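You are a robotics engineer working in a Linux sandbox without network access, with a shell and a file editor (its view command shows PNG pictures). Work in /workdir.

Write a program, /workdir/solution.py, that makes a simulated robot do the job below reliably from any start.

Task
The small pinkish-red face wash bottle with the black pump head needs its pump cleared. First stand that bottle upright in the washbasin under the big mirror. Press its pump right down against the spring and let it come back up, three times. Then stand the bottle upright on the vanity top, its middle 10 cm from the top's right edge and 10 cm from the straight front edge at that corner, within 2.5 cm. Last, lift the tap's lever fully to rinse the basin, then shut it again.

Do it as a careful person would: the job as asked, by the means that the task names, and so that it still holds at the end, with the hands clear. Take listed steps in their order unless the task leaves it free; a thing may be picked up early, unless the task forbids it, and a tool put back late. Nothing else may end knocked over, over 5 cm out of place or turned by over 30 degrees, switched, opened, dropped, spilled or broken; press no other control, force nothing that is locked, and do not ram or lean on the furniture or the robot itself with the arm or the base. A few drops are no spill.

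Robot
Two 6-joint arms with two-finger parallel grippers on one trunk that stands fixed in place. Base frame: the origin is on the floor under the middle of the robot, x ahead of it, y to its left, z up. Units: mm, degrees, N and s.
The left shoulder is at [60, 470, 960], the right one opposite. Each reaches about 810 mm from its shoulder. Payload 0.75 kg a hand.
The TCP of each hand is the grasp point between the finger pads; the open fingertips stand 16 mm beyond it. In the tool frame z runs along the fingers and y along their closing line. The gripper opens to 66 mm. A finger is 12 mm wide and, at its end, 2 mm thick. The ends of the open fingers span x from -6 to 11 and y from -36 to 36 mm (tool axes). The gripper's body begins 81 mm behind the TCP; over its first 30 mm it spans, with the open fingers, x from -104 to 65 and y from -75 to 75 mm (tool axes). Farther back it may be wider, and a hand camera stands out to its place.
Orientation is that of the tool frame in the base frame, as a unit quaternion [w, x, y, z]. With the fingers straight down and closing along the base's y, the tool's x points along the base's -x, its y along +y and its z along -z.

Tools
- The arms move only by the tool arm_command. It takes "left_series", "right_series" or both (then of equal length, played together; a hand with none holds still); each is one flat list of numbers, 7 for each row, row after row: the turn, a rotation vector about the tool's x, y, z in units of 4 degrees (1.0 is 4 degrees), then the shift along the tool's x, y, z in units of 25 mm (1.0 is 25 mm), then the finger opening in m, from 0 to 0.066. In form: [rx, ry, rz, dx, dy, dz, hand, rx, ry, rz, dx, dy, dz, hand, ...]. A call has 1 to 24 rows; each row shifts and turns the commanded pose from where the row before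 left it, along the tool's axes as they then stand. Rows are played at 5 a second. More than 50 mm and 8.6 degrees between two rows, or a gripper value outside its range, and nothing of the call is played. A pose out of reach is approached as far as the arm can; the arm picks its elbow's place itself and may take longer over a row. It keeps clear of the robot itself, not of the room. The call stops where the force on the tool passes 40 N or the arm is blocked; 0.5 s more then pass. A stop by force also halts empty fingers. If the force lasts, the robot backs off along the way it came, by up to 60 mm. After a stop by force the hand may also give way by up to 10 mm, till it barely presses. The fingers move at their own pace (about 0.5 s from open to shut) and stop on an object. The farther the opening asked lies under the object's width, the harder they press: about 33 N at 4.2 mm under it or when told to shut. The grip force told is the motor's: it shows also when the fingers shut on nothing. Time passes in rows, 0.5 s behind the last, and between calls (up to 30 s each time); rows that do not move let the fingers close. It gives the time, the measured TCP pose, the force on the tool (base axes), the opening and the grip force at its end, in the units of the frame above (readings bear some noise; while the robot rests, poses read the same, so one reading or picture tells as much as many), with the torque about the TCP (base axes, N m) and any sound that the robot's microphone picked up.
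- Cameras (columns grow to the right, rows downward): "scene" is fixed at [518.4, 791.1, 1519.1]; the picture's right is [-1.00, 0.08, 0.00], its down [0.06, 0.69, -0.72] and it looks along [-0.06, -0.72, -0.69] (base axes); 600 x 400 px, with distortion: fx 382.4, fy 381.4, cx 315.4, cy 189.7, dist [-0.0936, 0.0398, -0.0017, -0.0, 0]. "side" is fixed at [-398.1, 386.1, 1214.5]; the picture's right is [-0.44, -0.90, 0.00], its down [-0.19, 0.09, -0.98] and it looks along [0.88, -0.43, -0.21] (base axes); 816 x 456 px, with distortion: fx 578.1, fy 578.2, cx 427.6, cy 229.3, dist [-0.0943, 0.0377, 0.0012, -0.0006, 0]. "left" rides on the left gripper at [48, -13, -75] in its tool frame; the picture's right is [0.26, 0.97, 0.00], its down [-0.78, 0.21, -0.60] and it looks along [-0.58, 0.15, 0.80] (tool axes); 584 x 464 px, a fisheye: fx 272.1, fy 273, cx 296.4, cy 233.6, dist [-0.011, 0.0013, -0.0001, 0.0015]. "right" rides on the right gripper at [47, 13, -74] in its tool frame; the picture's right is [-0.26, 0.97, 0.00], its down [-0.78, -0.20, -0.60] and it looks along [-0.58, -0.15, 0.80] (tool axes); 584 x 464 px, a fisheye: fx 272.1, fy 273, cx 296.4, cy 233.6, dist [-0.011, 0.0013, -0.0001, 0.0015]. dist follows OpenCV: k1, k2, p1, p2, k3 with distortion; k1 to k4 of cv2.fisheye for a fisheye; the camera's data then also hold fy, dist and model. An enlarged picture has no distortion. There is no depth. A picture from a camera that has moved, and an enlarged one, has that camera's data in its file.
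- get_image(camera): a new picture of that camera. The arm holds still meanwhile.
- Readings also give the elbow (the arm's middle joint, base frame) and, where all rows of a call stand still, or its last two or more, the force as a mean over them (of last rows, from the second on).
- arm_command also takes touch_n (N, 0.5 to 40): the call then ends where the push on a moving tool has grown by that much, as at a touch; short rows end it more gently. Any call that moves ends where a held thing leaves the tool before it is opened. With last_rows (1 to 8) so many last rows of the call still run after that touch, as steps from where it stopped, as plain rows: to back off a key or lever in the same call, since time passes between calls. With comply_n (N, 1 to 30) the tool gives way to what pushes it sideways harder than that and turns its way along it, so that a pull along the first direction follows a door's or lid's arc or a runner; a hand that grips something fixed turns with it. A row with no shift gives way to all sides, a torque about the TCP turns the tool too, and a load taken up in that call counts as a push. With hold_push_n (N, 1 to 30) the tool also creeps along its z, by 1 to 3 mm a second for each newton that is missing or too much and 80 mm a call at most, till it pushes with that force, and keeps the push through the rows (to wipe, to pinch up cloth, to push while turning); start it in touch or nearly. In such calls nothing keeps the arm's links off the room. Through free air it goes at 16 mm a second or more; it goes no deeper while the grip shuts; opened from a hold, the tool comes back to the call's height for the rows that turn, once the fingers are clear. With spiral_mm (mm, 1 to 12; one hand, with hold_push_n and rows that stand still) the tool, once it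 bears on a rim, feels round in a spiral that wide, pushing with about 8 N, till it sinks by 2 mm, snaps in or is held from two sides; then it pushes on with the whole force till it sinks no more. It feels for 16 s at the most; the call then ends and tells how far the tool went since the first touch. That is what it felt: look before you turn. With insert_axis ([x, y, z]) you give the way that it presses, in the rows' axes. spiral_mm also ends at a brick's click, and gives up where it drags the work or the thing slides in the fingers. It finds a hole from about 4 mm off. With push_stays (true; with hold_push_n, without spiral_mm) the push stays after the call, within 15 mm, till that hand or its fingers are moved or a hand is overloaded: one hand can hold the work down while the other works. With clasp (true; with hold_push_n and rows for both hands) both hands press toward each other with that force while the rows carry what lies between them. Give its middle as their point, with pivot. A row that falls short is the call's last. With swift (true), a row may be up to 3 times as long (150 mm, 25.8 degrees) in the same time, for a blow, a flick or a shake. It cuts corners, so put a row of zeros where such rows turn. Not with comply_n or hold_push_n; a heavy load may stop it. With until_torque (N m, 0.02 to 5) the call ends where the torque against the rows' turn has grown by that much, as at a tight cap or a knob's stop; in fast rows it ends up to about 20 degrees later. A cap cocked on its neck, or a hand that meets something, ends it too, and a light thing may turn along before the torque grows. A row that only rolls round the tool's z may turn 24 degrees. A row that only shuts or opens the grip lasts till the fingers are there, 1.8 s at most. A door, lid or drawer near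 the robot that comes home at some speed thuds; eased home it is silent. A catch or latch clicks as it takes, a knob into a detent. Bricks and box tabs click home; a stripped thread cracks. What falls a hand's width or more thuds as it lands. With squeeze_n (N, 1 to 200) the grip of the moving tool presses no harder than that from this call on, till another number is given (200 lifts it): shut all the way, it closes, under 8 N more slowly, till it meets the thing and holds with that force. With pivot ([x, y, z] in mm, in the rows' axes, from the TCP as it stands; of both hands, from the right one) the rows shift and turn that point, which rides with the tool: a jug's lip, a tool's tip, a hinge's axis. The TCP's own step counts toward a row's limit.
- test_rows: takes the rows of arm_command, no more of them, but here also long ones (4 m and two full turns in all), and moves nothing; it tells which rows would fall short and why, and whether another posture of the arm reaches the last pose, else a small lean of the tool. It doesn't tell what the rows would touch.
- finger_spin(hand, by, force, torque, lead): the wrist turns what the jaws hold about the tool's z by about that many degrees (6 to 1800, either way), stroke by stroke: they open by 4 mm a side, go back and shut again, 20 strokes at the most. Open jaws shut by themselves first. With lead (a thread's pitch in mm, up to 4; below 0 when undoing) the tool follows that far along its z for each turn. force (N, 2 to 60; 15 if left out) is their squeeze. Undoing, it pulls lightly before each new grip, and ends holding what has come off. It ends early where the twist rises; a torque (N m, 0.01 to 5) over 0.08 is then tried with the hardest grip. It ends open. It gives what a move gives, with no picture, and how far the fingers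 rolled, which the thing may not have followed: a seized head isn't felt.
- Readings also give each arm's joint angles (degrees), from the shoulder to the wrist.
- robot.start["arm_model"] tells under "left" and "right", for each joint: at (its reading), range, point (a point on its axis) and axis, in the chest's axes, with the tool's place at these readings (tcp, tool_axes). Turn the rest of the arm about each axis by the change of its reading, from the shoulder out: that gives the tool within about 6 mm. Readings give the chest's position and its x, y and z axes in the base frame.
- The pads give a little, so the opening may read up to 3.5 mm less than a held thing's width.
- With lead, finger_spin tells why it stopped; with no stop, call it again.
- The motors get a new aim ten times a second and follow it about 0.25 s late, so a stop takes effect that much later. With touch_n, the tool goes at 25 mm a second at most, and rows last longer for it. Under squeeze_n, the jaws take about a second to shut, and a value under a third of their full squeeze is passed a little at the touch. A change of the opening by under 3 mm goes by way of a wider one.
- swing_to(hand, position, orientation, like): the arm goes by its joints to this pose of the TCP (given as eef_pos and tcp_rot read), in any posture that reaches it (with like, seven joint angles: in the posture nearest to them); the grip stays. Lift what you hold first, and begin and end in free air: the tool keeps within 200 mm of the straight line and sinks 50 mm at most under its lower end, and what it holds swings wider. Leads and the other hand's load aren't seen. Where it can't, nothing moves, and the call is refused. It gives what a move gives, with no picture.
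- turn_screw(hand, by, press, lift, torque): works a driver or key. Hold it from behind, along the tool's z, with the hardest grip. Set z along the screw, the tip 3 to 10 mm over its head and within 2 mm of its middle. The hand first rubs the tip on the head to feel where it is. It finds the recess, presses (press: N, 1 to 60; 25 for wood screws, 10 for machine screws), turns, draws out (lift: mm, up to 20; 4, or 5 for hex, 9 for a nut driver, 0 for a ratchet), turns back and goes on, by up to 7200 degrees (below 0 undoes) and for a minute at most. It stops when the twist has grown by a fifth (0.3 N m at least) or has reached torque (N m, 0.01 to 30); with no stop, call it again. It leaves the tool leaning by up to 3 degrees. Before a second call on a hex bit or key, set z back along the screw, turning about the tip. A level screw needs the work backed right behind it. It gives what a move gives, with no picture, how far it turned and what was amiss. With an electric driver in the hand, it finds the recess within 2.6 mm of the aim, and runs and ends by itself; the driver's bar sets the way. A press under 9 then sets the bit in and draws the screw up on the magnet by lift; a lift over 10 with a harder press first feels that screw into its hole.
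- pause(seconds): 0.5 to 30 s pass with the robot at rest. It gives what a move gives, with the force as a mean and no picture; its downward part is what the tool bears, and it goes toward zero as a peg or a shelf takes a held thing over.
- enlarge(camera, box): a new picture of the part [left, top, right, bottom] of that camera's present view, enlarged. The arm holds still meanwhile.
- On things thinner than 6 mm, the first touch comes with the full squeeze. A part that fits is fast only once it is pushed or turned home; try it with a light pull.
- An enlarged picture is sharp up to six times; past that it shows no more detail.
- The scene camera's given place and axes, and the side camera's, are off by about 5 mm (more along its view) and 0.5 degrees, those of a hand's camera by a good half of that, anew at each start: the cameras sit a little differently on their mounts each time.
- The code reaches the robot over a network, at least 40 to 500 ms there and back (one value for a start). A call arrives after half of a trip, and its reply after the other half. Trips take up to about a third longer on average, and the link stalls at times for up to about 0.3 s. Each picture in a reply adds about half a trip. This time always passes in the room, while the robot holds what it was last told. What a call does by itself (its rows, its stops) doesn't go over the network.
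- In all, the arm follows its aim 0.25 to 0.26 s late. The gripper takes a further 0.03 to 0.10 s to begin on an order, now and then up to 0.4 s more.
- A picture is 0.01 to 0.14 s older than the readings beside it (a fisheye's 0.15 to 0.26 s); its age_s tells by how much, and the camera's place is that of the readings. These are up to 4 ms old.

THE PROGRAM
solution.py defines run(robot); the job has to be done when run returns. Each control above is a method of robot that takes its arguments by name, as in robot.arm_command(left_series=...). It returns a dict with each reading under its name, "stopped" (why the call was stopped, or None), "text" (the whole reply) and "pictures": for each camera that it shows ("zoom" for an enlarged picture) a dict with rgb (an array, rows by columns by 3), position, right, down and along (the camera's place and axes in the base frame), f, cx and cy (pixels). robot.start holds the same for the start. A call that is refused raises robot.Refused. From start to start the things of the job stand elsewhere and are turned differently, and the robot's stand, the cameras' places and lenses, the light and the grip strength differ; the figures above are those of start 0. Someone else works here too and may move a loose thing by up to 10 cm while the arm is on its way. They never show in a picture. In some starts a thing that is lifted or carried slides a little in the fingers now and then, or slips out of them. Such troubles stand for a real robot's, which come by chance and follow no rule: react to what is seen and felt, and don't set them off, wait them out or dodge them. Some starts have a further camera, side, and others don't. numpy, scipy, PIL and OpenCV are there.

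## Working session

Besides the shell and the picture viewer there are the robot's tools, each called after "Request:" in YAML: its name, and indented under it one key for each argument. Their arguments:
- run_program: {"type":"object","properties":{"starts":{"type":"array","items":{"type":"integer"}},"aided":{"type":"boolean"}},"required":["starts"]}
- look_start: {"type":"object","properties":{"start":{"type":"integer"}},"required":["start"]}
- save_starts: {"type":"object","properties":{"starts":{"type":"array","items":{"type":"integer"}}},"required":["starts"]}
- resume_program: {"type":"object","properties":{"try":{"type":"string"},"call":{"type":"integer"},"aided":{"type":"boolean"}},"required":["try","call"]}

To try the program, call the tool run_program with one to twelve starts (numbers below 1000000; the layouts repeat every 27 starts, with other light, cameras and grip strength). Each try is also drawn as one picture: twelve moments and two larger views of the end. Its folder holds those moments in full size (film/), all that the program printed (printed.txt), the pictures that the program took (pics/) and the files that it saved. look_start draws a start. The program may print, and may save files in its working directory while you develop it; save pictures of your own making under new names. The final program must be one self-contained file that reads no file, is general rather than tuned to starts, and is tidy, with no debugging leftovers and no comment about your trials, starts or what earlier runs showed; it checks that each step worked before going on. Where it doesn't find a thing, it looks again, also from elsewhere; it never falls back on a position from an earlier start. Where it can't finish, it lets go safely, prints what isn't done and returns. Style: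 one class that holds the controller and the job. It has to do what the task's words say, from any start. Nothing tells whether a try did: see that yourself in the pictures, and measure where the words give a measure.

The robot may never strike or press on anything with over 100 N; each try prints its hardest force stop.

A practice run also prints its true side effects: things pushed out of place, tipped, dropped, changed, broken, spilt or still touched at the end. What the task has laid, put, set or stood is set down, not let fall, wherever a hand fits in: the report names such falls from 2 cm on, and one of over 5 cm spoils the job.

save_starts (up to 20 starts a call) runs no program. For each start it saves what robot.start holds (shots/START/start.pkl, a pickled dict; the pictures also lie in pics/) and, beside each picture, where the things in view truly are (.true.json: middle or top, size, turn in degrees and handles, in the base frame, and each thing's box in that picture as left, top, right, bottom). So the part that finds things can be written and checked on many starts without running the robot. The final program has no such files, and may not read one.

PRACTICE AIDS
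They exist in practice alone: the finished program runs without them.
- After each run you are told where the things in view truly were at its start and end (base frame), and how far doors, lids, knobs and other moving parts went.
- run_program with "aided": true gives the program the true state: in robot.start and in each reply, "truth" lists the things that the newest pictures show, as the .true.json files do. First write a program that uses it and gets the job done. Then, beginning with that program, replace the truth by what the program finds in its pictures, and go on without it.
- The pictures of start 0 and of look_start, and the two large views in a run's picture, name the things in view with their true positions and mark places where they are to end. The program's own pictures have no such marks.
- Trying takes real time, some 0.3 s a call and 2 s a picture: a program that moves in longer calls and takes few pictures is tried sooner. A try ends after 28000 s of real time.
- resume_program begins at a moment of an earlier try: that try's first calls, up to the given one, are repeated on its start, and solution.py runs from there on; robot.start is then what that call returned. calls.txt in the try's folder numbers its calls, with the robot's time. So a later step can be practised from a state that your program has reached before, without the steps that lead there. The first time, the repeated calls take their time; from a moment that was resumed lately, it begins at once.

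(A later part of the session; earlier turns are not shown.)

Request:
run_program:
  starts: [3,7,8,9,10,11,12,13]
  aided: true

```text
start 3: the program ran to its end; ended at 294 s after 187 calls; force stops 1, the hardest at 40 N; side effects: none; picture: runs/009_start3/film.png
truly, at the start (base frame, mm): face wash bottle middle [538.0, -90.0, 898.0], turned 175.0 degrees; washbasin top [488.0, 245.0, 722.0], turned -90.0 degrees; face wash bottle pump middle [539.0, -83.0, 992.0], slid to -0.0 (shut 0.0, open 13.0); vanity right top top [500.0, -150.0, 830.0], turned -90.0 degrees; washbasin tap lever middle [677.0, 248.0, 937.0], turned to -0.0 degrees (shut 0.0, open 28.0); lotion bottle pump middle [567.0, -476.0, 993.0], slid to -0.0 (shut 0.0, open 13.0); deodorant can cap middle [524.0, -598.0, 961.0], turned -80.0 degrees; deodorant can cap middle [518.0, -512.0, 856.0], turned -90.0 degrees; sun spray bottle cap middle [518.0, -688.0, 946.0], turned -90.0 degrees; lotion bottle pump middle [666.0, -468.0, 1033.0], slid to -0.0 (shut 0.0, open 13.0); deodorant can middle [524.0, -598.0, 863.0], turned -80.0 degrees; hairspray can cap middle [622.0, -600.0, 951.0], turned -90.0 degrees; lotion bottle middle [574.0, -478.0, 866.0], turned -105.0 degrees; deodorant can middle [518.0, -512.0, 811.0], turned -90.0 degrees; sun spray bottle middle [518.0, -688.0, 856.0], turned -90.0 degrees
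truly, at the end (base frame, mm): face wash bottle middle [476.0, -159.0, 898.0], turned -178.0 degrees; washbasin top [488.0, 245.0, 722.0], turned -90.0 degrees; face wash bottle pump middle [476.0, -152.0, 992.0], slid to -0.0 (shut 0.0, open 13.0); vanity right top top [500.0, -150.0, 830.0], turned -90.0 degrees; washbasin tap lever middle [677.0, 248.0, 937.0], turned to 0.0 degrees (shut 0.0, open 28.0); lotion bottle pump middle [567.0, -476.0, 993.0], slid to -0.0 (shut 0.0, open 13.0); deodorant can cap middle [524.0, -598.0, 961.0], turned -80.0 degrees; deodorant can cap middle [518.0, -512.0, 856.0], turned -90.0 degrees; sun spray bottle cap middle [518.0, -688.0, 946.0], turned -90.0 degrees; hand lotion bottle pump middle [695.0, 502.0, 1029.0], slid to -0.0 (shut 0.0, open 13.0); lotion bottle pump middle [666.0, -468.0, 1033.0], slid to -0.0 (shut 0.0, open 13.0); deodorant can middle [524.0, -598.0, 863.0], turned -80.0 degrees; hairspray can cap middle [622.0, -600.0, 951.0], turned -90.0 degrees; hair claw jaw middle [678.0, 317.0, 856.0], turned to -0.0 degrees (shut 0.0, open 50.0); micellar water bottle pump middle [689.0, 563.0, 1036.0], slid to -0.0 (shut 0.0, open 13.0); lotion bottle middle [574.0, -478.0, 866.0], turned -105.0 degrees
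truly, parts that move: face wash bottle pump slides from 0 (shut) to 13 (open) mm: -0 at the start, -0 to 13 on the way, -0 at the end; washbasin tap lever turns from 0 (shut) to 28 (open) degrees: -0 at the start, -0 to 28 on the way, 0 at the end; lotion bottle pump slides from 0 (shut) to 13 (open) mm: -0 at the start, -0 to -0 on the way, -0 at the end; hand lotion bottle pump slides from 0 (shut) to 13 (open) mm: -0 at the start, -0 to -0 on the way, -0 at the end; hair claw jaw turns from 0 (shut) to 50 (open) degrees: -0 at the start, -0 to -0 on the way, -0 at the end; micellar water bottle pump slides from 0 (shut) to 13 (open) mm: -0 at the start, -0 to -0 on the way, -0 at the end; hand soap bottle pump slides from 0 (shut) to 13 (open) mm: -0 at the start, -0 to -0 on the way, -0 at the end; mouth rinse bottle flip lid turns from 0 (shut) to 150 (open) degrees: -0 at the start, -0 to -0 on the way, -0 at the end

start 7: the program ran to its end; ended at 278 s after 188 calls; force stops 1, the hardest at 40 N; side effects: none; picture: runs/009_start7/film.png
truly, at the start (base frame, mm): face wash bottle middle [531.0, 15.0, 898.0], turned 19.0 degrees; washbasin top [488.0, 345.0, 722.0], turned -90.0 degrees; face wash bottle pump middle [533.0, 9.0, 992.0], slid to -0.0 (shut 0.0, open 13.0); vanity right top top [500.0, -50.0, 830.0], turned -90.0 degrees; washbasin tap lever middle [677.0, 348.0, 937.0], turned to -0.0 degrees (shut 0.0, open 28.0); deodorant can cap middle [524.0, -498.0, 961.0], turned -80.0 degrees; sun spray bottle cap middle [518.0, -588.0, 946.0], turned -90.0 degrees; lotion bottle pump middle [567.0, -376.0, 993.0], slid to -0.0 (shut 0.0, open 13.0); deodorant can cap middle [518.0, -412.0, 856.0], turned -90.0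 degrees; deodorant can middle [524.0, -498.0, 863.0], turned -80.0 degrees; hairspray can cap middle [622.0, -500.0, 951.0], turned -90.0 degrees; lotion bottle pump middle [666.0, -368.0, 1033.0], slid to -0.0 (shut 0.0, open 13.0); sun spray bottle middle [518.0, -588.0, 856.0], turned -90.0 degrees; lotion bottle middle [574.0, -378.0, 866.0], turned -105.0 degrees; dry shampoo can cap middle [678.0, -555.0, 991.0], turned -90.0 degrees; deodorant can middle [518.0, -412.0, 811.0], turned -90.0 degrees
truly, at the end (base frame, mm): face wash bottle middle [480.0, -59.0, 898.0], turned 10.0 degrees; washbasin top [488.0, 345.0, 722.0], turned -90.0 degrees; face wash bottle pump middle [481.0, -66.0, 992.0], slid to -0.0 (shut 0.0, open 13.0); vanity right top top [500.0, -50.0, 830.0], turned -90.0 degrees; washbasin tap lever middle [677.0, 348.0, 937.0], turned to 0.0 degrees (shut 0.0, open 28.0); deodorant can cap middle [524.0, -498.0, 961.0], turned -80.0 degrees; sun spray bottle cap middle [518.0, -588.0, 946.0], turned -90.0 degrees; lotion bottle pump middle [567.0, -376.0, 993.0], slid to -0.0 (shut 0.0, open 13.0); deodorant can cap middle [518.0, -412.0, 856.0], turned -90.0 degrees; deodorant can middle [524.0, -498.0, 863.0], turned -80.0 degrees; hairspray can cap middle [622.0, -500.0, 951.0], turned -90.0 degrees; lotion bottle pump middle [666.0, -368.0, 1033.0], slid to -0.0 (shut 0.0, open 13.0); sun spray bottle middle [518.0, -588.0, 856.0], turned -90.0 degrees; lotion bottle middle [574.0, -378.0, 866.0], turned -105.0 degrees; dry shampoo can cap middle [678.0, -555.0, 991.0], turned -90.0 degrees; deodorant can middle [518.0, -412.0, 811.0], turned -90.0 degrees
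truly, parts that move: face wash bottle pump slides from 0 (shut) to 13 (open) mm: -0 at the start, -0 to 13 on the way, -0 at the end; washbasin tap lever turns from 0 (shut) to 28 (open) degrees: -0 at the start, -0 to 28 on the way, 0 at the end; lotion bottle pump slides from 0 (shut) to 13 (open) mm: -0 at the start, -0 to -0 on the way, -0 at the end; hair claw jaw turns from 0 (shut) to 50 (open) degrees: -0 at the start, -0 to -0 on the way, -0 at the end; hand lotion bottle pump slides from 0 (shut) to 13 (open) mm: -0 at the start, -0 to -0 on the way, -0 at the end; micellar water bottle pump slides from 0 (shut) to 13 (open) mm: -0 at the start, -0 to -0 on the way, -0 at the end; mouth rinse bottle flip lid turns from 0 (shut) to 150 (open) degrees: -0 at the start, -0 to -0 on the way, -0 at the end; hand soap bottle pump slides from 0 (shut) to 13 (open) mm: -0 at the start, -0 to -0 on the way, -0 at the end

start 8: the program ran to its end; ended at 264 s after 190 calls; force stops 1, the hardest at 40 N; side effects: none; picture: runs/009_start8/film.png
truly, at the start (base frame, mm): face wash bottle middle [536.0, 26.0, 898.0], turned 176.0 degrees; washbasin top [488.0, 345.0, 722.0], turned -90.0 degrees; face wash bottle pump middle [537.0, 33.0, 992.0], slid to -0.0 (shut 0.0, open 13.0); vanity right top top [500.0, -50.0, 830.0], turned -90.0 degrees; washbasin tap lever middle [677.0, 348.0, 937.0], turned to -0.0 degrees (shut 0.0, open 28.0); deodorant can cap middle [524.0, -498.0, 961.0], turned -80.0 degrees; sun spray bottle cap middle [518.0, -588.0, 946.0], turned -90.0 degrees; lotion bottle pump middle [567.0, -376.0, 993.0], slid to -0.0 (shut 0.0, open 13.0); deodorant can cap middle [518.0, -412.0, 856.0], turned -90.0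 degrees; deodorant can middle [524.0, -498.0, 863.0], turned -80.0 degrees; hairspray can cap middle [622.0, -500.0, 951.0], turned -90.0 degrees; sun spray bottle middle [518.0, -588.0, 856.0], turned -90.0 degrees; lotion bottle pump middle [666.0, -368.0, 1033.0], slid to -0.0 (shut 0.0, open 13.0); dry shampoo can cap middle [678.0, -555.0, 991.0], turned -90.0 degrees; lotion bottle middle [574.0, -378.0, 866.0], turned -105.0 degrees; deodorant can middle [518.0, -412.0, 811.0], turned -90.0 degrees
truly, at the end (base frame, mm): face wash bottle middle [477.0, -63.0, 898.0], turned 166.0 degrees; washbasin top [488.0, 345.0, 722.0], turned -90.0 degrees; face wash bottle pump middle [478.0, -56.0, 992.0], slid to -0.0 (shut 0.0, open 13.0); vanity right top top [500.0, -50.0, 830.0], turned -90.0 degrees; washbasin tap lever middle [677.0, 348.0, 937.0], turned to -0.0 degrees (shut 0.0, open 28.0); deodorant can cap middle [524.0, -498.0, 961.0], turned -80.0 degrees; sun spray bottle cap middle [518.0, -588.0, 946.0], turned -90.0 degrees; lotion bottle pump middle [567.0, -376.0, 993.0], slid to -0.0 (shut 0.0, open 13.0); deodorant can cap middle [518.0, -412.0, 856.0], turned -90.0 degrees; deodorant can middle [524.0, -498.0, 863.0], turned -80.0 degrees; hairspray can cap middle [622.0, -500.0, 951.0], turned -90.0 degrees; sun spray bottle middle [518.0, -588.0, 856.0], turned -90.0 degrees; lotion bottle pump middle [666.0, -368.0, 1033.0], slid to -0.0 (shut 0.0, open 13.0); dry shampoo can cap middle [678.0, -555.0, 991.0], turned -90.0 degrees; lotion bottle middle [574.0, -378.0, 866.0], turned -105.0 degrees; deodorant can middle [518.0, -412.0, 811.0], turned -90.0 degrees
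truly, parts that move: face wash bottle pump slides from 0 (shut) to 13 (open) mm: -0 at the start, -0 to 13 on the way, -0 at the end; washbasin tap lever turns from 0 (shut) to 28 (open) degrees: -0 at the start, -0 to 28 on the way, -0 at the end; lotion bottle pump slides from 0 (shut) to 13 (open) mm: -0 at the start, -0 to -0 on the way, -0 at the end; hair claw jaw turns from 0 (shut) to 50 (open) degrees: -0 at the start, -0 to -0 on the way, -0 at the end; hand lotion bottle pump slides from 0 (shut) to 13 (open) mm: -0 at the start, -0 to -0 on the way, -0 at the end; micellar water bottle pump slides from 0 (shut) to 13 (open) mm: -0 at the start, -0 to -0 on the way, -0 at the end; mouth rinse bottle flip lid turns from 0 (shut) to 150 (open) degrees: -0 at the start, -0 to -0 on the way, -0 at the end; hand soap bottle pump slides from 0 (shut) to 13 (open) mm: -0 at the start, -0 to -0 on the way, -0 at the end

start 9: the program ran to its end; ended at 262 s after 187 calls; force stops 1, the hardest at 40 N; side effects: none; picture: runs/009_start9/film.png
truly, at the start (base frame, mm): face wash bottle middle [584.0, -42.0, 898.0], turned 85.0 degrees; washbasin top [538.0, 295.0, 722.0], turned -90.0 degrees; face wash bottle pump middle [591.0, -43.0, 992.0], slid to -0.0 (shut 0.0, open 13.0); vanity right top top [550.0, -100.0, 830.0], turned -90.0 degrees; washbasin tap lever middle [727.0, 298.0, 937.0], turned to -0.0 degrees (shut 0.0, open 28.0); deodorant can cap middle [574.0, -548.0, 961.0], turned -80.0 degrees; lotion bottle pump middle [617.0, -426.0, 993.0], slid to -0.0 (shut 0.0, open 13.0); sun spray bottle cap middle [568.0, -638.0, 946.0], turned -90.0 degrees; deodorant can cap middle [568.0, -462.0, 856.0], turned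 -90.0 degrees; deodorant can middle [574.0, -548.0, 863.0], turned -80.0 degrees; hairspray can cap middle [672.0, -550.0, 951.0], turned -90.0 degrees; lotion bottle pump middle [716.0, -418.0, 1033.0], slid to -0.0 (shut 0.0, open 13.0); sun spray bottle middle [568.0, -638.0, 856.0], turned -90.0 degrees; deodorant can middle [568.0, -462.0, 811.0], turned -90.0 degrees; lotion bottle middle [624.0, -428.0, 866.0], turned -105.0 degrees
truly, at the end (base frame, mm): face wash bottle middle [524.0, -114.0, 898.0], turned 84.0 degrees; washbasin top [538.0, 295.0, 722.0], turned -90.0 degrees; face wash bottle pump middle [531.0, -115.0, 992.0], slid to -0.0 (shut 0.0, open 13.0); vanity right top top [550.0, -100.0, 830.0], turned -90.0 degrees; washbasin tap lever middle [727.0, 298.0, 937.0], turned to 0.0 degrees (shut 0.0, open 28.0); deodorant can cap middle [574.0, -548.0, 961.0], turned -80.0 degrees; lotion bottle pump middle [617.0, -426.0, 993.0], slid to -0.0 (shut 0.0, open 13.0); sun spray bottle cap middle [568.0, -638.0, 946.0], turned -90.0 degrees; deodorant can cap middle [568.0, -462.0, 856.0], turned -90.0 degrees; deodorant can middle [574.0, -548.0, 863.0], turned -80.0 degrees; hairspray can cap middle [672.0, -550.0, 951.0], turned -90.0 degrees; lotion bottle pump middle [716.0, -418.0, 1033.0], slid to -0.0 (shut 0.0, open 13.0); sun spray bottle middle [568.0, -638.0, 856.0], turned -90.0 degrees; deodorant can middle [568.0, -462.0, 811.0], turned -90.0 degrees; lotion bottle middle [624.0, -428.0, 866.0], turned -105.0 degrees
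truly, parts that move: face wash bottle pump slides from 0 (shut) to 13 (open) mm: -0 at the start, -0 to 13 on the way, -0 at the end; washbasin tap lever turns from 0 (shut) to 28 (open) degrees: -0 at the start, -0 to 28 on the way, 0 at the end; lotion bottle pump slides from 0 (shut) to 13 (open) mm: -0 at the start, -0 to -0 on the way, -0 at the end; hair claw jaw turns from 0 (shut) to 50 (open) degrees: -0 at the start, -0 to -0 on the way, -0 at the end; hand lotion bottle pump slides from 0 (shut) to 13 (open) mm: -0 at the start, -0 to -0 on the way, -0 at the end; micellar water bottle pump slides from 0 (shut) to 13 (open) mm: -0 at the start, -0 to -0 on the way, -0 at the end; mouth rinse bottle flip lid turns from 0 (shut) to 150 (open) degrees: -0 at the start, -0 to -0 on the way, -0 at the end; hand soap bottle pump slides from 0 (shut) to 13 (open) mm: -0 at the start, -0 to -0 on the way, -0 at the end

start 10: the program ran to its end; ended at 296 s after 197 calls; force stops 1, the hardest at 40 N; side effects: none; picture: runs/009_start10/film.png
truly, at the start (base frame, mm): face wash bottle middle [535.0, 31.0, 898.0], turned 5.0 degrees; washbasin top [488.0, 345.0, 722.0], turned -90.0 degrees; face wash bottle pump middle [536.0, 24.0, 992.0], slid to -0.0 (shut 0.0, open 13.0); vanity right top top [500.0, -50.0, 830.0], turned -90.0 degrees; washbasin tap lever middle [677.0, 348.0, 937.0], turned to -0.0 degrees (shut 0.0, open 28.0); deodorant can cap middle [524.0, -498.0, 961.0], turned -80.0 degrees; sun spray bottle cap middle [518.0, -588.0, 946.0], turned -90.0 degrees; lotion bottle pump middle [567.0, -376.0, 993.0], slid to -0.0 (shut 0.0, open 13.0); deodorant can cap middle [518.0, -412.0, 856.0], turned -90.0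 degrees; deodorant can middle [524.0, -498.0, 863.0], turned -80.0 degrees; hairspray can cap middle [622.0, -500.0, 951.0], turned -90.0 degrees; sun spray bottle middle [518.0, -588.0, 856.0], turned -90.0 degrees; lotion bottle pump middle [666.0, -368.0, 1033.0], slid to -0.0 (shut 0.0, open 13.0); dry shampoo can cap middle [678.0, -555.0, 991.0], turned -90.0 degrees; lotion bottle middle [574.0, -378.0, 866.0], turned -105.0 degrees; deodorant can middle [518.0, -412.0, 811.0], turned -90.0 degrees
truly, at the end (base frame, mm): face wash bottle middle [479.0, -61.0, 898.0], turned -2.0 degrees; washbasin top [488.0, 345.0, 722.0], turned -90.0 degrees; face wash bottle pump middle [479.0, -68.0, 992.0], slid to -0.0 (shut 0.0, open 13.0); vanity right top top [500.0, -50.0, 830.0], turned -90.0 degrees; washbasin tap lever middle [677.0, 348.0, 937.0], turned to 0.7 degrees (shut 0.0, open 28.0); deodorant can cap middle [524.0, -498.0, 961.0], turned -80.0 degrees; sun spray bottle cap middle [518.0, -588.0, 946.0], turned -90.0 degrees; lotion bottle pump middle [567.0, -376.0, 993.0], slid to -0.0 (shut 0.0, open 13.0); deodorant can cap middle [518.0, -412.0, 856.0], turned -90.0 degrees; deodorant can middle [524.0, -498.0, 863.0], turned -80.0 degrees; hairspray can cap middle [622.0, -500.0, 951.0], turned -90.0 degrees; sun spray bottle middle [518.0, -588.0, 856.0], turned -90.0 degrees; lotion bottle pump middle [666.0, -368.0, 1033.0], slid to -0.0 (shut 0.0, open 13.0); hair claw jaw middle [678.0, 417.0, 856.0], turned to -0.0 degrees (shut 0.0, open 50.0); dry shampoo can cap middle [678.0, -555.0, 991.0], turned -90.0 degrees; lotion bottle middle [574.0, -378.0, 866.0], turned -105.0 degrees
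truly, parts that move: face wash bottle pump slides from 0 (shut) to 13 (open) mm: -0 at the start, -0 to 13 on the way, -0 at the end; washbasin tap lever turns from 0 (shut) to 28 (open) degrees: -0 at the start, -0 to 28 on the way, 0.7 at the end; lotion bottle pump slides from 0 (shut) to 13 (open) mm: -0 at the start, -0 to -0 on the way, -0 at the end; hair claw jaw turns from 0 (shut) to 50 (open) degrees: -0 at the start, -0 to -0 on the way, -0 at the end; hand lotion bottle pump slides from 0 (shut) to 13 (open) mm: -0 at the start, -0 to -0 on the way, -0 at the end; micellar water bottle pump slides from 0 (shut) to 13 (open) mm: -0 at the start, -0 to -0 on the way, -0 at the end; mouth rinse bottle flip lid turns from 0 (shut) to 150 (open) degrees: -0 at the start, -0 to -0 on the way, -0 at the end; hand soap bottle pump slides from 0 (shut) to 13 (open) mm: -0 at the start, -0 to -0 on the way, -0 at the end

start 11: the program ran to its end; ended at 278 s after 196 calls; force stops 1, the hardest at 40 N; side effects: none; picture: runs/009_start11/film.png
truly, at the start (base frame, mm): face wash bottle middle [536.0, 26.0, 898.0], turned 3.0 degrees; washbasin top [488.0, 345.0, 722.0], turned -90.0 degrees; face wash bottle pump middle [536.0, 19.0, 992.0], slid to -0.0 (shut 0.0, open 13.0); vanity right top top [500.0, -50.0, 830.0], turned -90.0 degrees; washbasin tap lever middle [677.0, 348.0, 937.0], turned to -0.0 degrees (shut 0.0, open 28.0); deodorant can cap middle [524.0, -498.0, 961.0], turned -80.0 degrees; sun spray bottle cap middle [518.0, -588.0, 946.0], turned -90.0 degrees; lotion bottle pump middle [567.0, -376.0, 993.0], slid to -0.0 (shut 0.0, open 13.0); deodorant can cap middle [518.0, -412.0, 856.0], turned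 -90.0 degrees; deodorant can middle [524.0, -498.0, 863.0], turned -80.0 degrees; hairspray can cap middle [622.0, -500.0, 951.0], turned -90.0 degrees; sun spray bottle middle [518.0, -588.0, 856.0], turned -90.0 degrees; lotion bottle pump middle [666.0, -368.0, 1033.0], slid to -0.0 (shut 0.0, open 13.0); lotion bottle middle [574.0, -378.0, 866.0], turned -105.0 degrees; dry shampoo can cap middle [678.0, -555.0, 991.0], turned -90.0 degrees; deodorant can middle [518.0, -412.0, 811.0], turned -90.0 degrees
truly, at the end (base frame, mm): face wash bottle middle [477.0, -62.0, 898.0], turned -6.0 degrees; washbasin top [488.0, 345.0, 722.0], turned -90.0 degrees; face wash bottle pump middle [476.0, -69.0, 992.0], slid to -0.0 (shut 0.0, open 13.0); vanity right top top [500.0, -50.0, 830.0], turned -90.0 degrees; washbasin tap lever middle [677.0, 348.0, 937.0], turned to -0.0 degrees (shut 0.0, open 28.0); deodorant can cap middle [524.0, -498.0, 961.0], turned -80.0 degrees; sun spray bottle cap middle [518.0, -588.0, 946.0], turned -90.0 degrees; lotion bottle pump middle [567.0, -376.0, 993.0], slid to -0.0 (shut 0.0, open 13.0); deodorant can cap middle [518.0, -412.0, 856.0], turned -90.0 degrees; deodorant can middle [524.0, -498.0, 863.0], turned -80.0 degrees; hairspray can cap middle [622.0, -500.0, 951.0], turned -90.0 degrees; sun spray bottle middle [518.0, -588.0, 856.0], turned -90.0 degrees; lotion bottle pump middle [666.0, -368.0, 1033.0], slid to -0.0 (shut 0.0, open 13.0); lotion bottle middle [574.0, -378.0, 866.0], turned -105.0 degrees; hair claw jaw middle [678.0, 417.0, 856.0], turned to -0.0 degrees (shut 0.0, open 50.0); dry shampoo can cap middle [678.0, -555.0, 991.0], turned -90.0 degrees
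truly, parts that move: face wash bottle pump slides from 0 (shut) to 13 (open) mm: -0 at the start, -0 to 13 on the way, -0 at the end; washbasin tap lever turns from 0 (shut) to 28 (open) degrees: -0 at the start, -0 to 28 on the way, -0 at the end; lotion bottle pump slides from 0 (shut) to 13 (open) mm: -0 at the start, -0 to -0 on the way, -0 at the end; hair claw jaw turns from 0 (shut) to 50 (open) degrees: -0 at the start, -0 to -0 on the way, -0 at the end; hand lotion bottle pump slides from 0 (shut) to 13 (open) mm: -0 at the start, -0 to -0 on the way, -0 at the end; micellar water bottle pump slides from 0 (shut) to 13 (open) mm: -0 at the start, -0 to -0 on the way, -0 at the end; mouth rinse bottle flip lid turns from 0 (shut) to 150 (open) degrees: -0 at the start, -0 to -0 on the way, -0 at the end; hand soap bottle pump slides from 0 (shut) to 13 (open) mm: -0 at the start, -0 to -0 on the way, -0 at the end

start 12: the program ran to its end; ended at 286 s after 193 calls; force stops 1, the hardest at 40 N; side effects: none; picture: runs/009_start12/film.png
truly, at the start (base frame, mm): face wash bottle middle [583.0, -29.0, 898.0], turned -179.0 degrees; washbasin top [538.0, 295.0, 722.0], turned -90.0 degrees; face wash bottle pump middle [583.0, -22.0, 992.0], slid to -0.0 (shut 0.0, open 13.0); vanity right top top [550.0, -100.0, 830.0], turned -90.0 degrees; washbasin tap lever middle [727.0, 298.0, 937.0], turned to -0.0 degrees (shut 0.0, open 28.0); deodorant can cap middle [574.0, -548.0, 961.0], turned -80.0 degrees; lotion bottle pump middle [617.0, -426.0, 993.0], slid to -0.0 (shut 0.0, open 13.0); sun spray bottle cap middle [568.0, -638.0, 946.0], turned -90.0 degrees; deodorant can cap middle [568.0, -462.0, 856.0], turned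 -90.0 degrees; deodorant can middle [574.0, -548.0, 863.0], turned -80.0 degrees; hairspray can cap middle [672.0, -550.0, 951.0], turned -90.0 degrees; lotion bottle pump middle [716.0, -418.0, 1033.0], slid to -0.0 (shut 0.0, open 13.0); sun spray bottle middle [568.0, -638.0, 856.0], turned -90.0 degrees; deodorant can middle [568.0, -462.0, 811.0], turned -90.0 degrees; lotion bottle middle [624.0, -428.0, 866.0], turned -105.0 degrees
truly, at the end (base frame, mm): face wash bottle middle [521.0, -113.0, 898.0], turned 165.0 degrees; washbasin top [538.0, 295.0, 722.0], turned -90.0 degrees; face wash bottle pump middle [523.0, -107.0, 992.0], slid to -0.0 (shut 0.0, open 13.0); vanity right top top [550.0, -100.0, 830.0], turned -90.0 degrees; washbasin tap lever middle [727.0, 298.0, 937.0], turned to -0.0 degrees (shut 0.0, open 28.0); deodorant can cap middle [574.0, -548.0, 961.0], turned -80.0 degrees; lotion bottle pump middle [617.0, -426.0, 993.0], slid to -0.0 (shut 0.0, open 13.0); sun spray bottle cap middle [568.0, -638.0, 946.0], turned -90.0 degrees; deodorant can cap middle [568.0, -462.0, 856.0], turned -90.0 degrees; deodorant can middle [574.0, -548.0, 863.0], turned -80.0 degrees; hairspray can cap middle [672.0, -550.0, 951.0], turned -90.0 degrees; lotion bottle pump middle [716.0, -418.0, 1033.0], slid to -0.0 (shut 0.0, open 13.0); hair claw jaw middle [728.0, 367.0, 856.0], turned to -0.0 degrees (shut 0.0, open 50.0); sun spray bottle middle [568.0, -638.0, 856.0], turned -90.0 degrees; deodorant can middle [568.0, -462.0, 811.0], turned -90.0 degrees; lotion bottle middle [624.0, -428.0, 866.0], turned -105.0 degrees
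truly, parts that move: face wash bottle pump slides from 0 (shut) to 13 (open) mm: -0 at the start, -0 to 13 on the way, -0 at the end; washbasin tap lever turns from 0 (shut) to 28 (open) degrees: -0 at the start, -0 to 28 on the way, -0 at the end; lotion bottle pump slides from 0 (shut) to 13 (open) mm: -0 at the start, -0 to -0 on the way, -0 at the end; hand lotion bottle pump slides from 0 (shut) to 13 (open) mm: -0 at the start, -0 to -0 on the way, -0 at the end; hair claw jaw turns from 0 (shut) to 50 (open) degrees: -0 at the start, -0 to -0 on the way, -0 at the end; micellar water bottle pump slides from 0 (shut) to 13 (open) mm: -0 at the start, -0 to -0 on the way, -0 at the end; mouth rinse bottle flip lid turns from 0 (shut) to 150 (open) degrees: -0 at the start, -0 to -0 on the way, -0 at the end; hand soap bottle pump slides from 0 (shut) to 13 (open) mm: -0 at the start, -0 to -0 on the way, -0 at the end

start 13: the program ran to its end; ended at 253 s after 180 calls; force stops 1, the hardest at 40 N; side effects: none; picture: runs/009_start13/film.png
truly, at the start (base frame, mm): face wash bottle middle [531.0, 19.0, 898.0], turned -178.0 degrees; washbasin top [488.0, 345.0, 722.0], turned -90.0 degrees; face wash bottle pump middle [531.0, 26.0, 992.0], slid to -0.0 (shut 0.0, open 13.0); vanity right top top [500.0, -50.0, 830.0], turned -90.0 degrees; washbasin tap lever middle [677.0, 348.0, 937.0], turned to -0.0 degrees (shut 0.0, open 28.0); deodorant can cap middle [524.0, -498.0, 961.0], turned -80.0 degrees; sun spray bottle cap middle [518.0, -588.0, 946.0], turned -90.0 degrees; lotion bottle pump middle [567.0, -376.0, 993.0], slid to -0.0 (shut 0.0, open 13.0); deodorant can cap middle [518.0, -412.0, 856.0], turned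 -90.0 degrees; deodorant can middle [524.0, -498.0, 863.0], turned -80.0 degrees; hairspray can cap middle [622.0, -500.0, 951.0], turned -90.0 degrees; sun spray bottle middle [518.0, -588.0, 856.0], turned -90.0 degrees; lotion bottle pump middle [666.0, -368.0, 1033.0], slid to -0.0 (shut 0.0, open 13.0); dry shampoo can cap middle [678.0, -555.0, 991.0], turned -90.0 degrees; lotion bottle middle [574.0, -378.0, 866.0], turned -105.0 degrees; deodorant can middle [518.0, -412.0, 811.0], turned -90.0 degrees
truly, at the end (base frame, mm): face wash bottle middle [478.0, -62.0, 898.0], turned 174.0 degrees; washbasin top [488.0, 345.0, 722.0], turned -90.0 degrees; face wash bottle pump middle [479.0, -55.0, 992.0], slid to -0.0 (shut 0.0, open 13.0); vanity right top top [500.0, -50.0, 830.0], turned -90.0 degrees; washbasin tap lever middle [677.0, 348.0, 937.0], turned to 0.0 degrees (shut 0.0, open 28.0); deodorant can cap middle [524.0, -498.0, 961.0], turned -80.0 degrees; sun spray bottle cap middle [518.0, -588.0, 946.0], turned -90.0 degrees; lotion bottle pump middle [567.0, -376.0, 993.0], slid to -0.0 (shut 0.0, open 13.0); deodorant can cap middle [518.0, -412.0, 856.0], turned -90.0 degrees; deodorant can middle [524.0, -498.0, 863.0], turned -80.0 degrees; hairspray can cap middle [622.0, -500.0, 951.0], turned -90.0 degrees; sun spray bottle middle [518.0, -588.0, 856.0], turned -90.0 degrees; lotion bottle pump middle [666.0, -368.0, 1033.0], slid to -0.0 (shut 0.0, open 13.0); hair claw jaw middle [678.0, 417.0, 856.0], turned to -0.0 degrees (shut 0.0, open 50.0); dry shampoo can cap middle [678.0, -555.0, 991.0], turned -90.0 degrees; lotion bottle middle [574.0, -378.0, 866.0], turned -105.0 degrees
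truly, parts that move: face wash bottle pump slides from 0 (shut) to 13 (open) mm: -0 at the start, -0 to 13 on the way, -0 at the end; washbasin tap lever turns from 0 (shut) to 28 (open) degrees: -0 at the start, -0 to 28 on the way, 0 at the end; lotion bottle pump slides from 0 (shut) to 13 (open) mm: -0 at the start, -0 to -0 on the way, -0 at the end; hair claw jaw turns from 0 (shut) to 50 (open) degrees: -0 at the start, -0 to -0 on the way, -0 at the end; hand lotion bottle pump slides from 0 (shut) to 13 (open) mm: -0 at the start, -0 to -0 on the way, -0 at the end; micellar water bottle pump slides from 0 (shut) to 13 (open) mm: -0 at the start, -0 to -0 on the way, -0 at the end; mouth rinse bottle flip lid turns from 0 (shut) to 150 (open) degrees: -0 at the start, -0 to -0 on the way, -0 at the end; hand soap bottle pump slides from 0 (shut) to 13 (open) mm: -0 at the start, -0 to -0 on the way, -0 at the end
```

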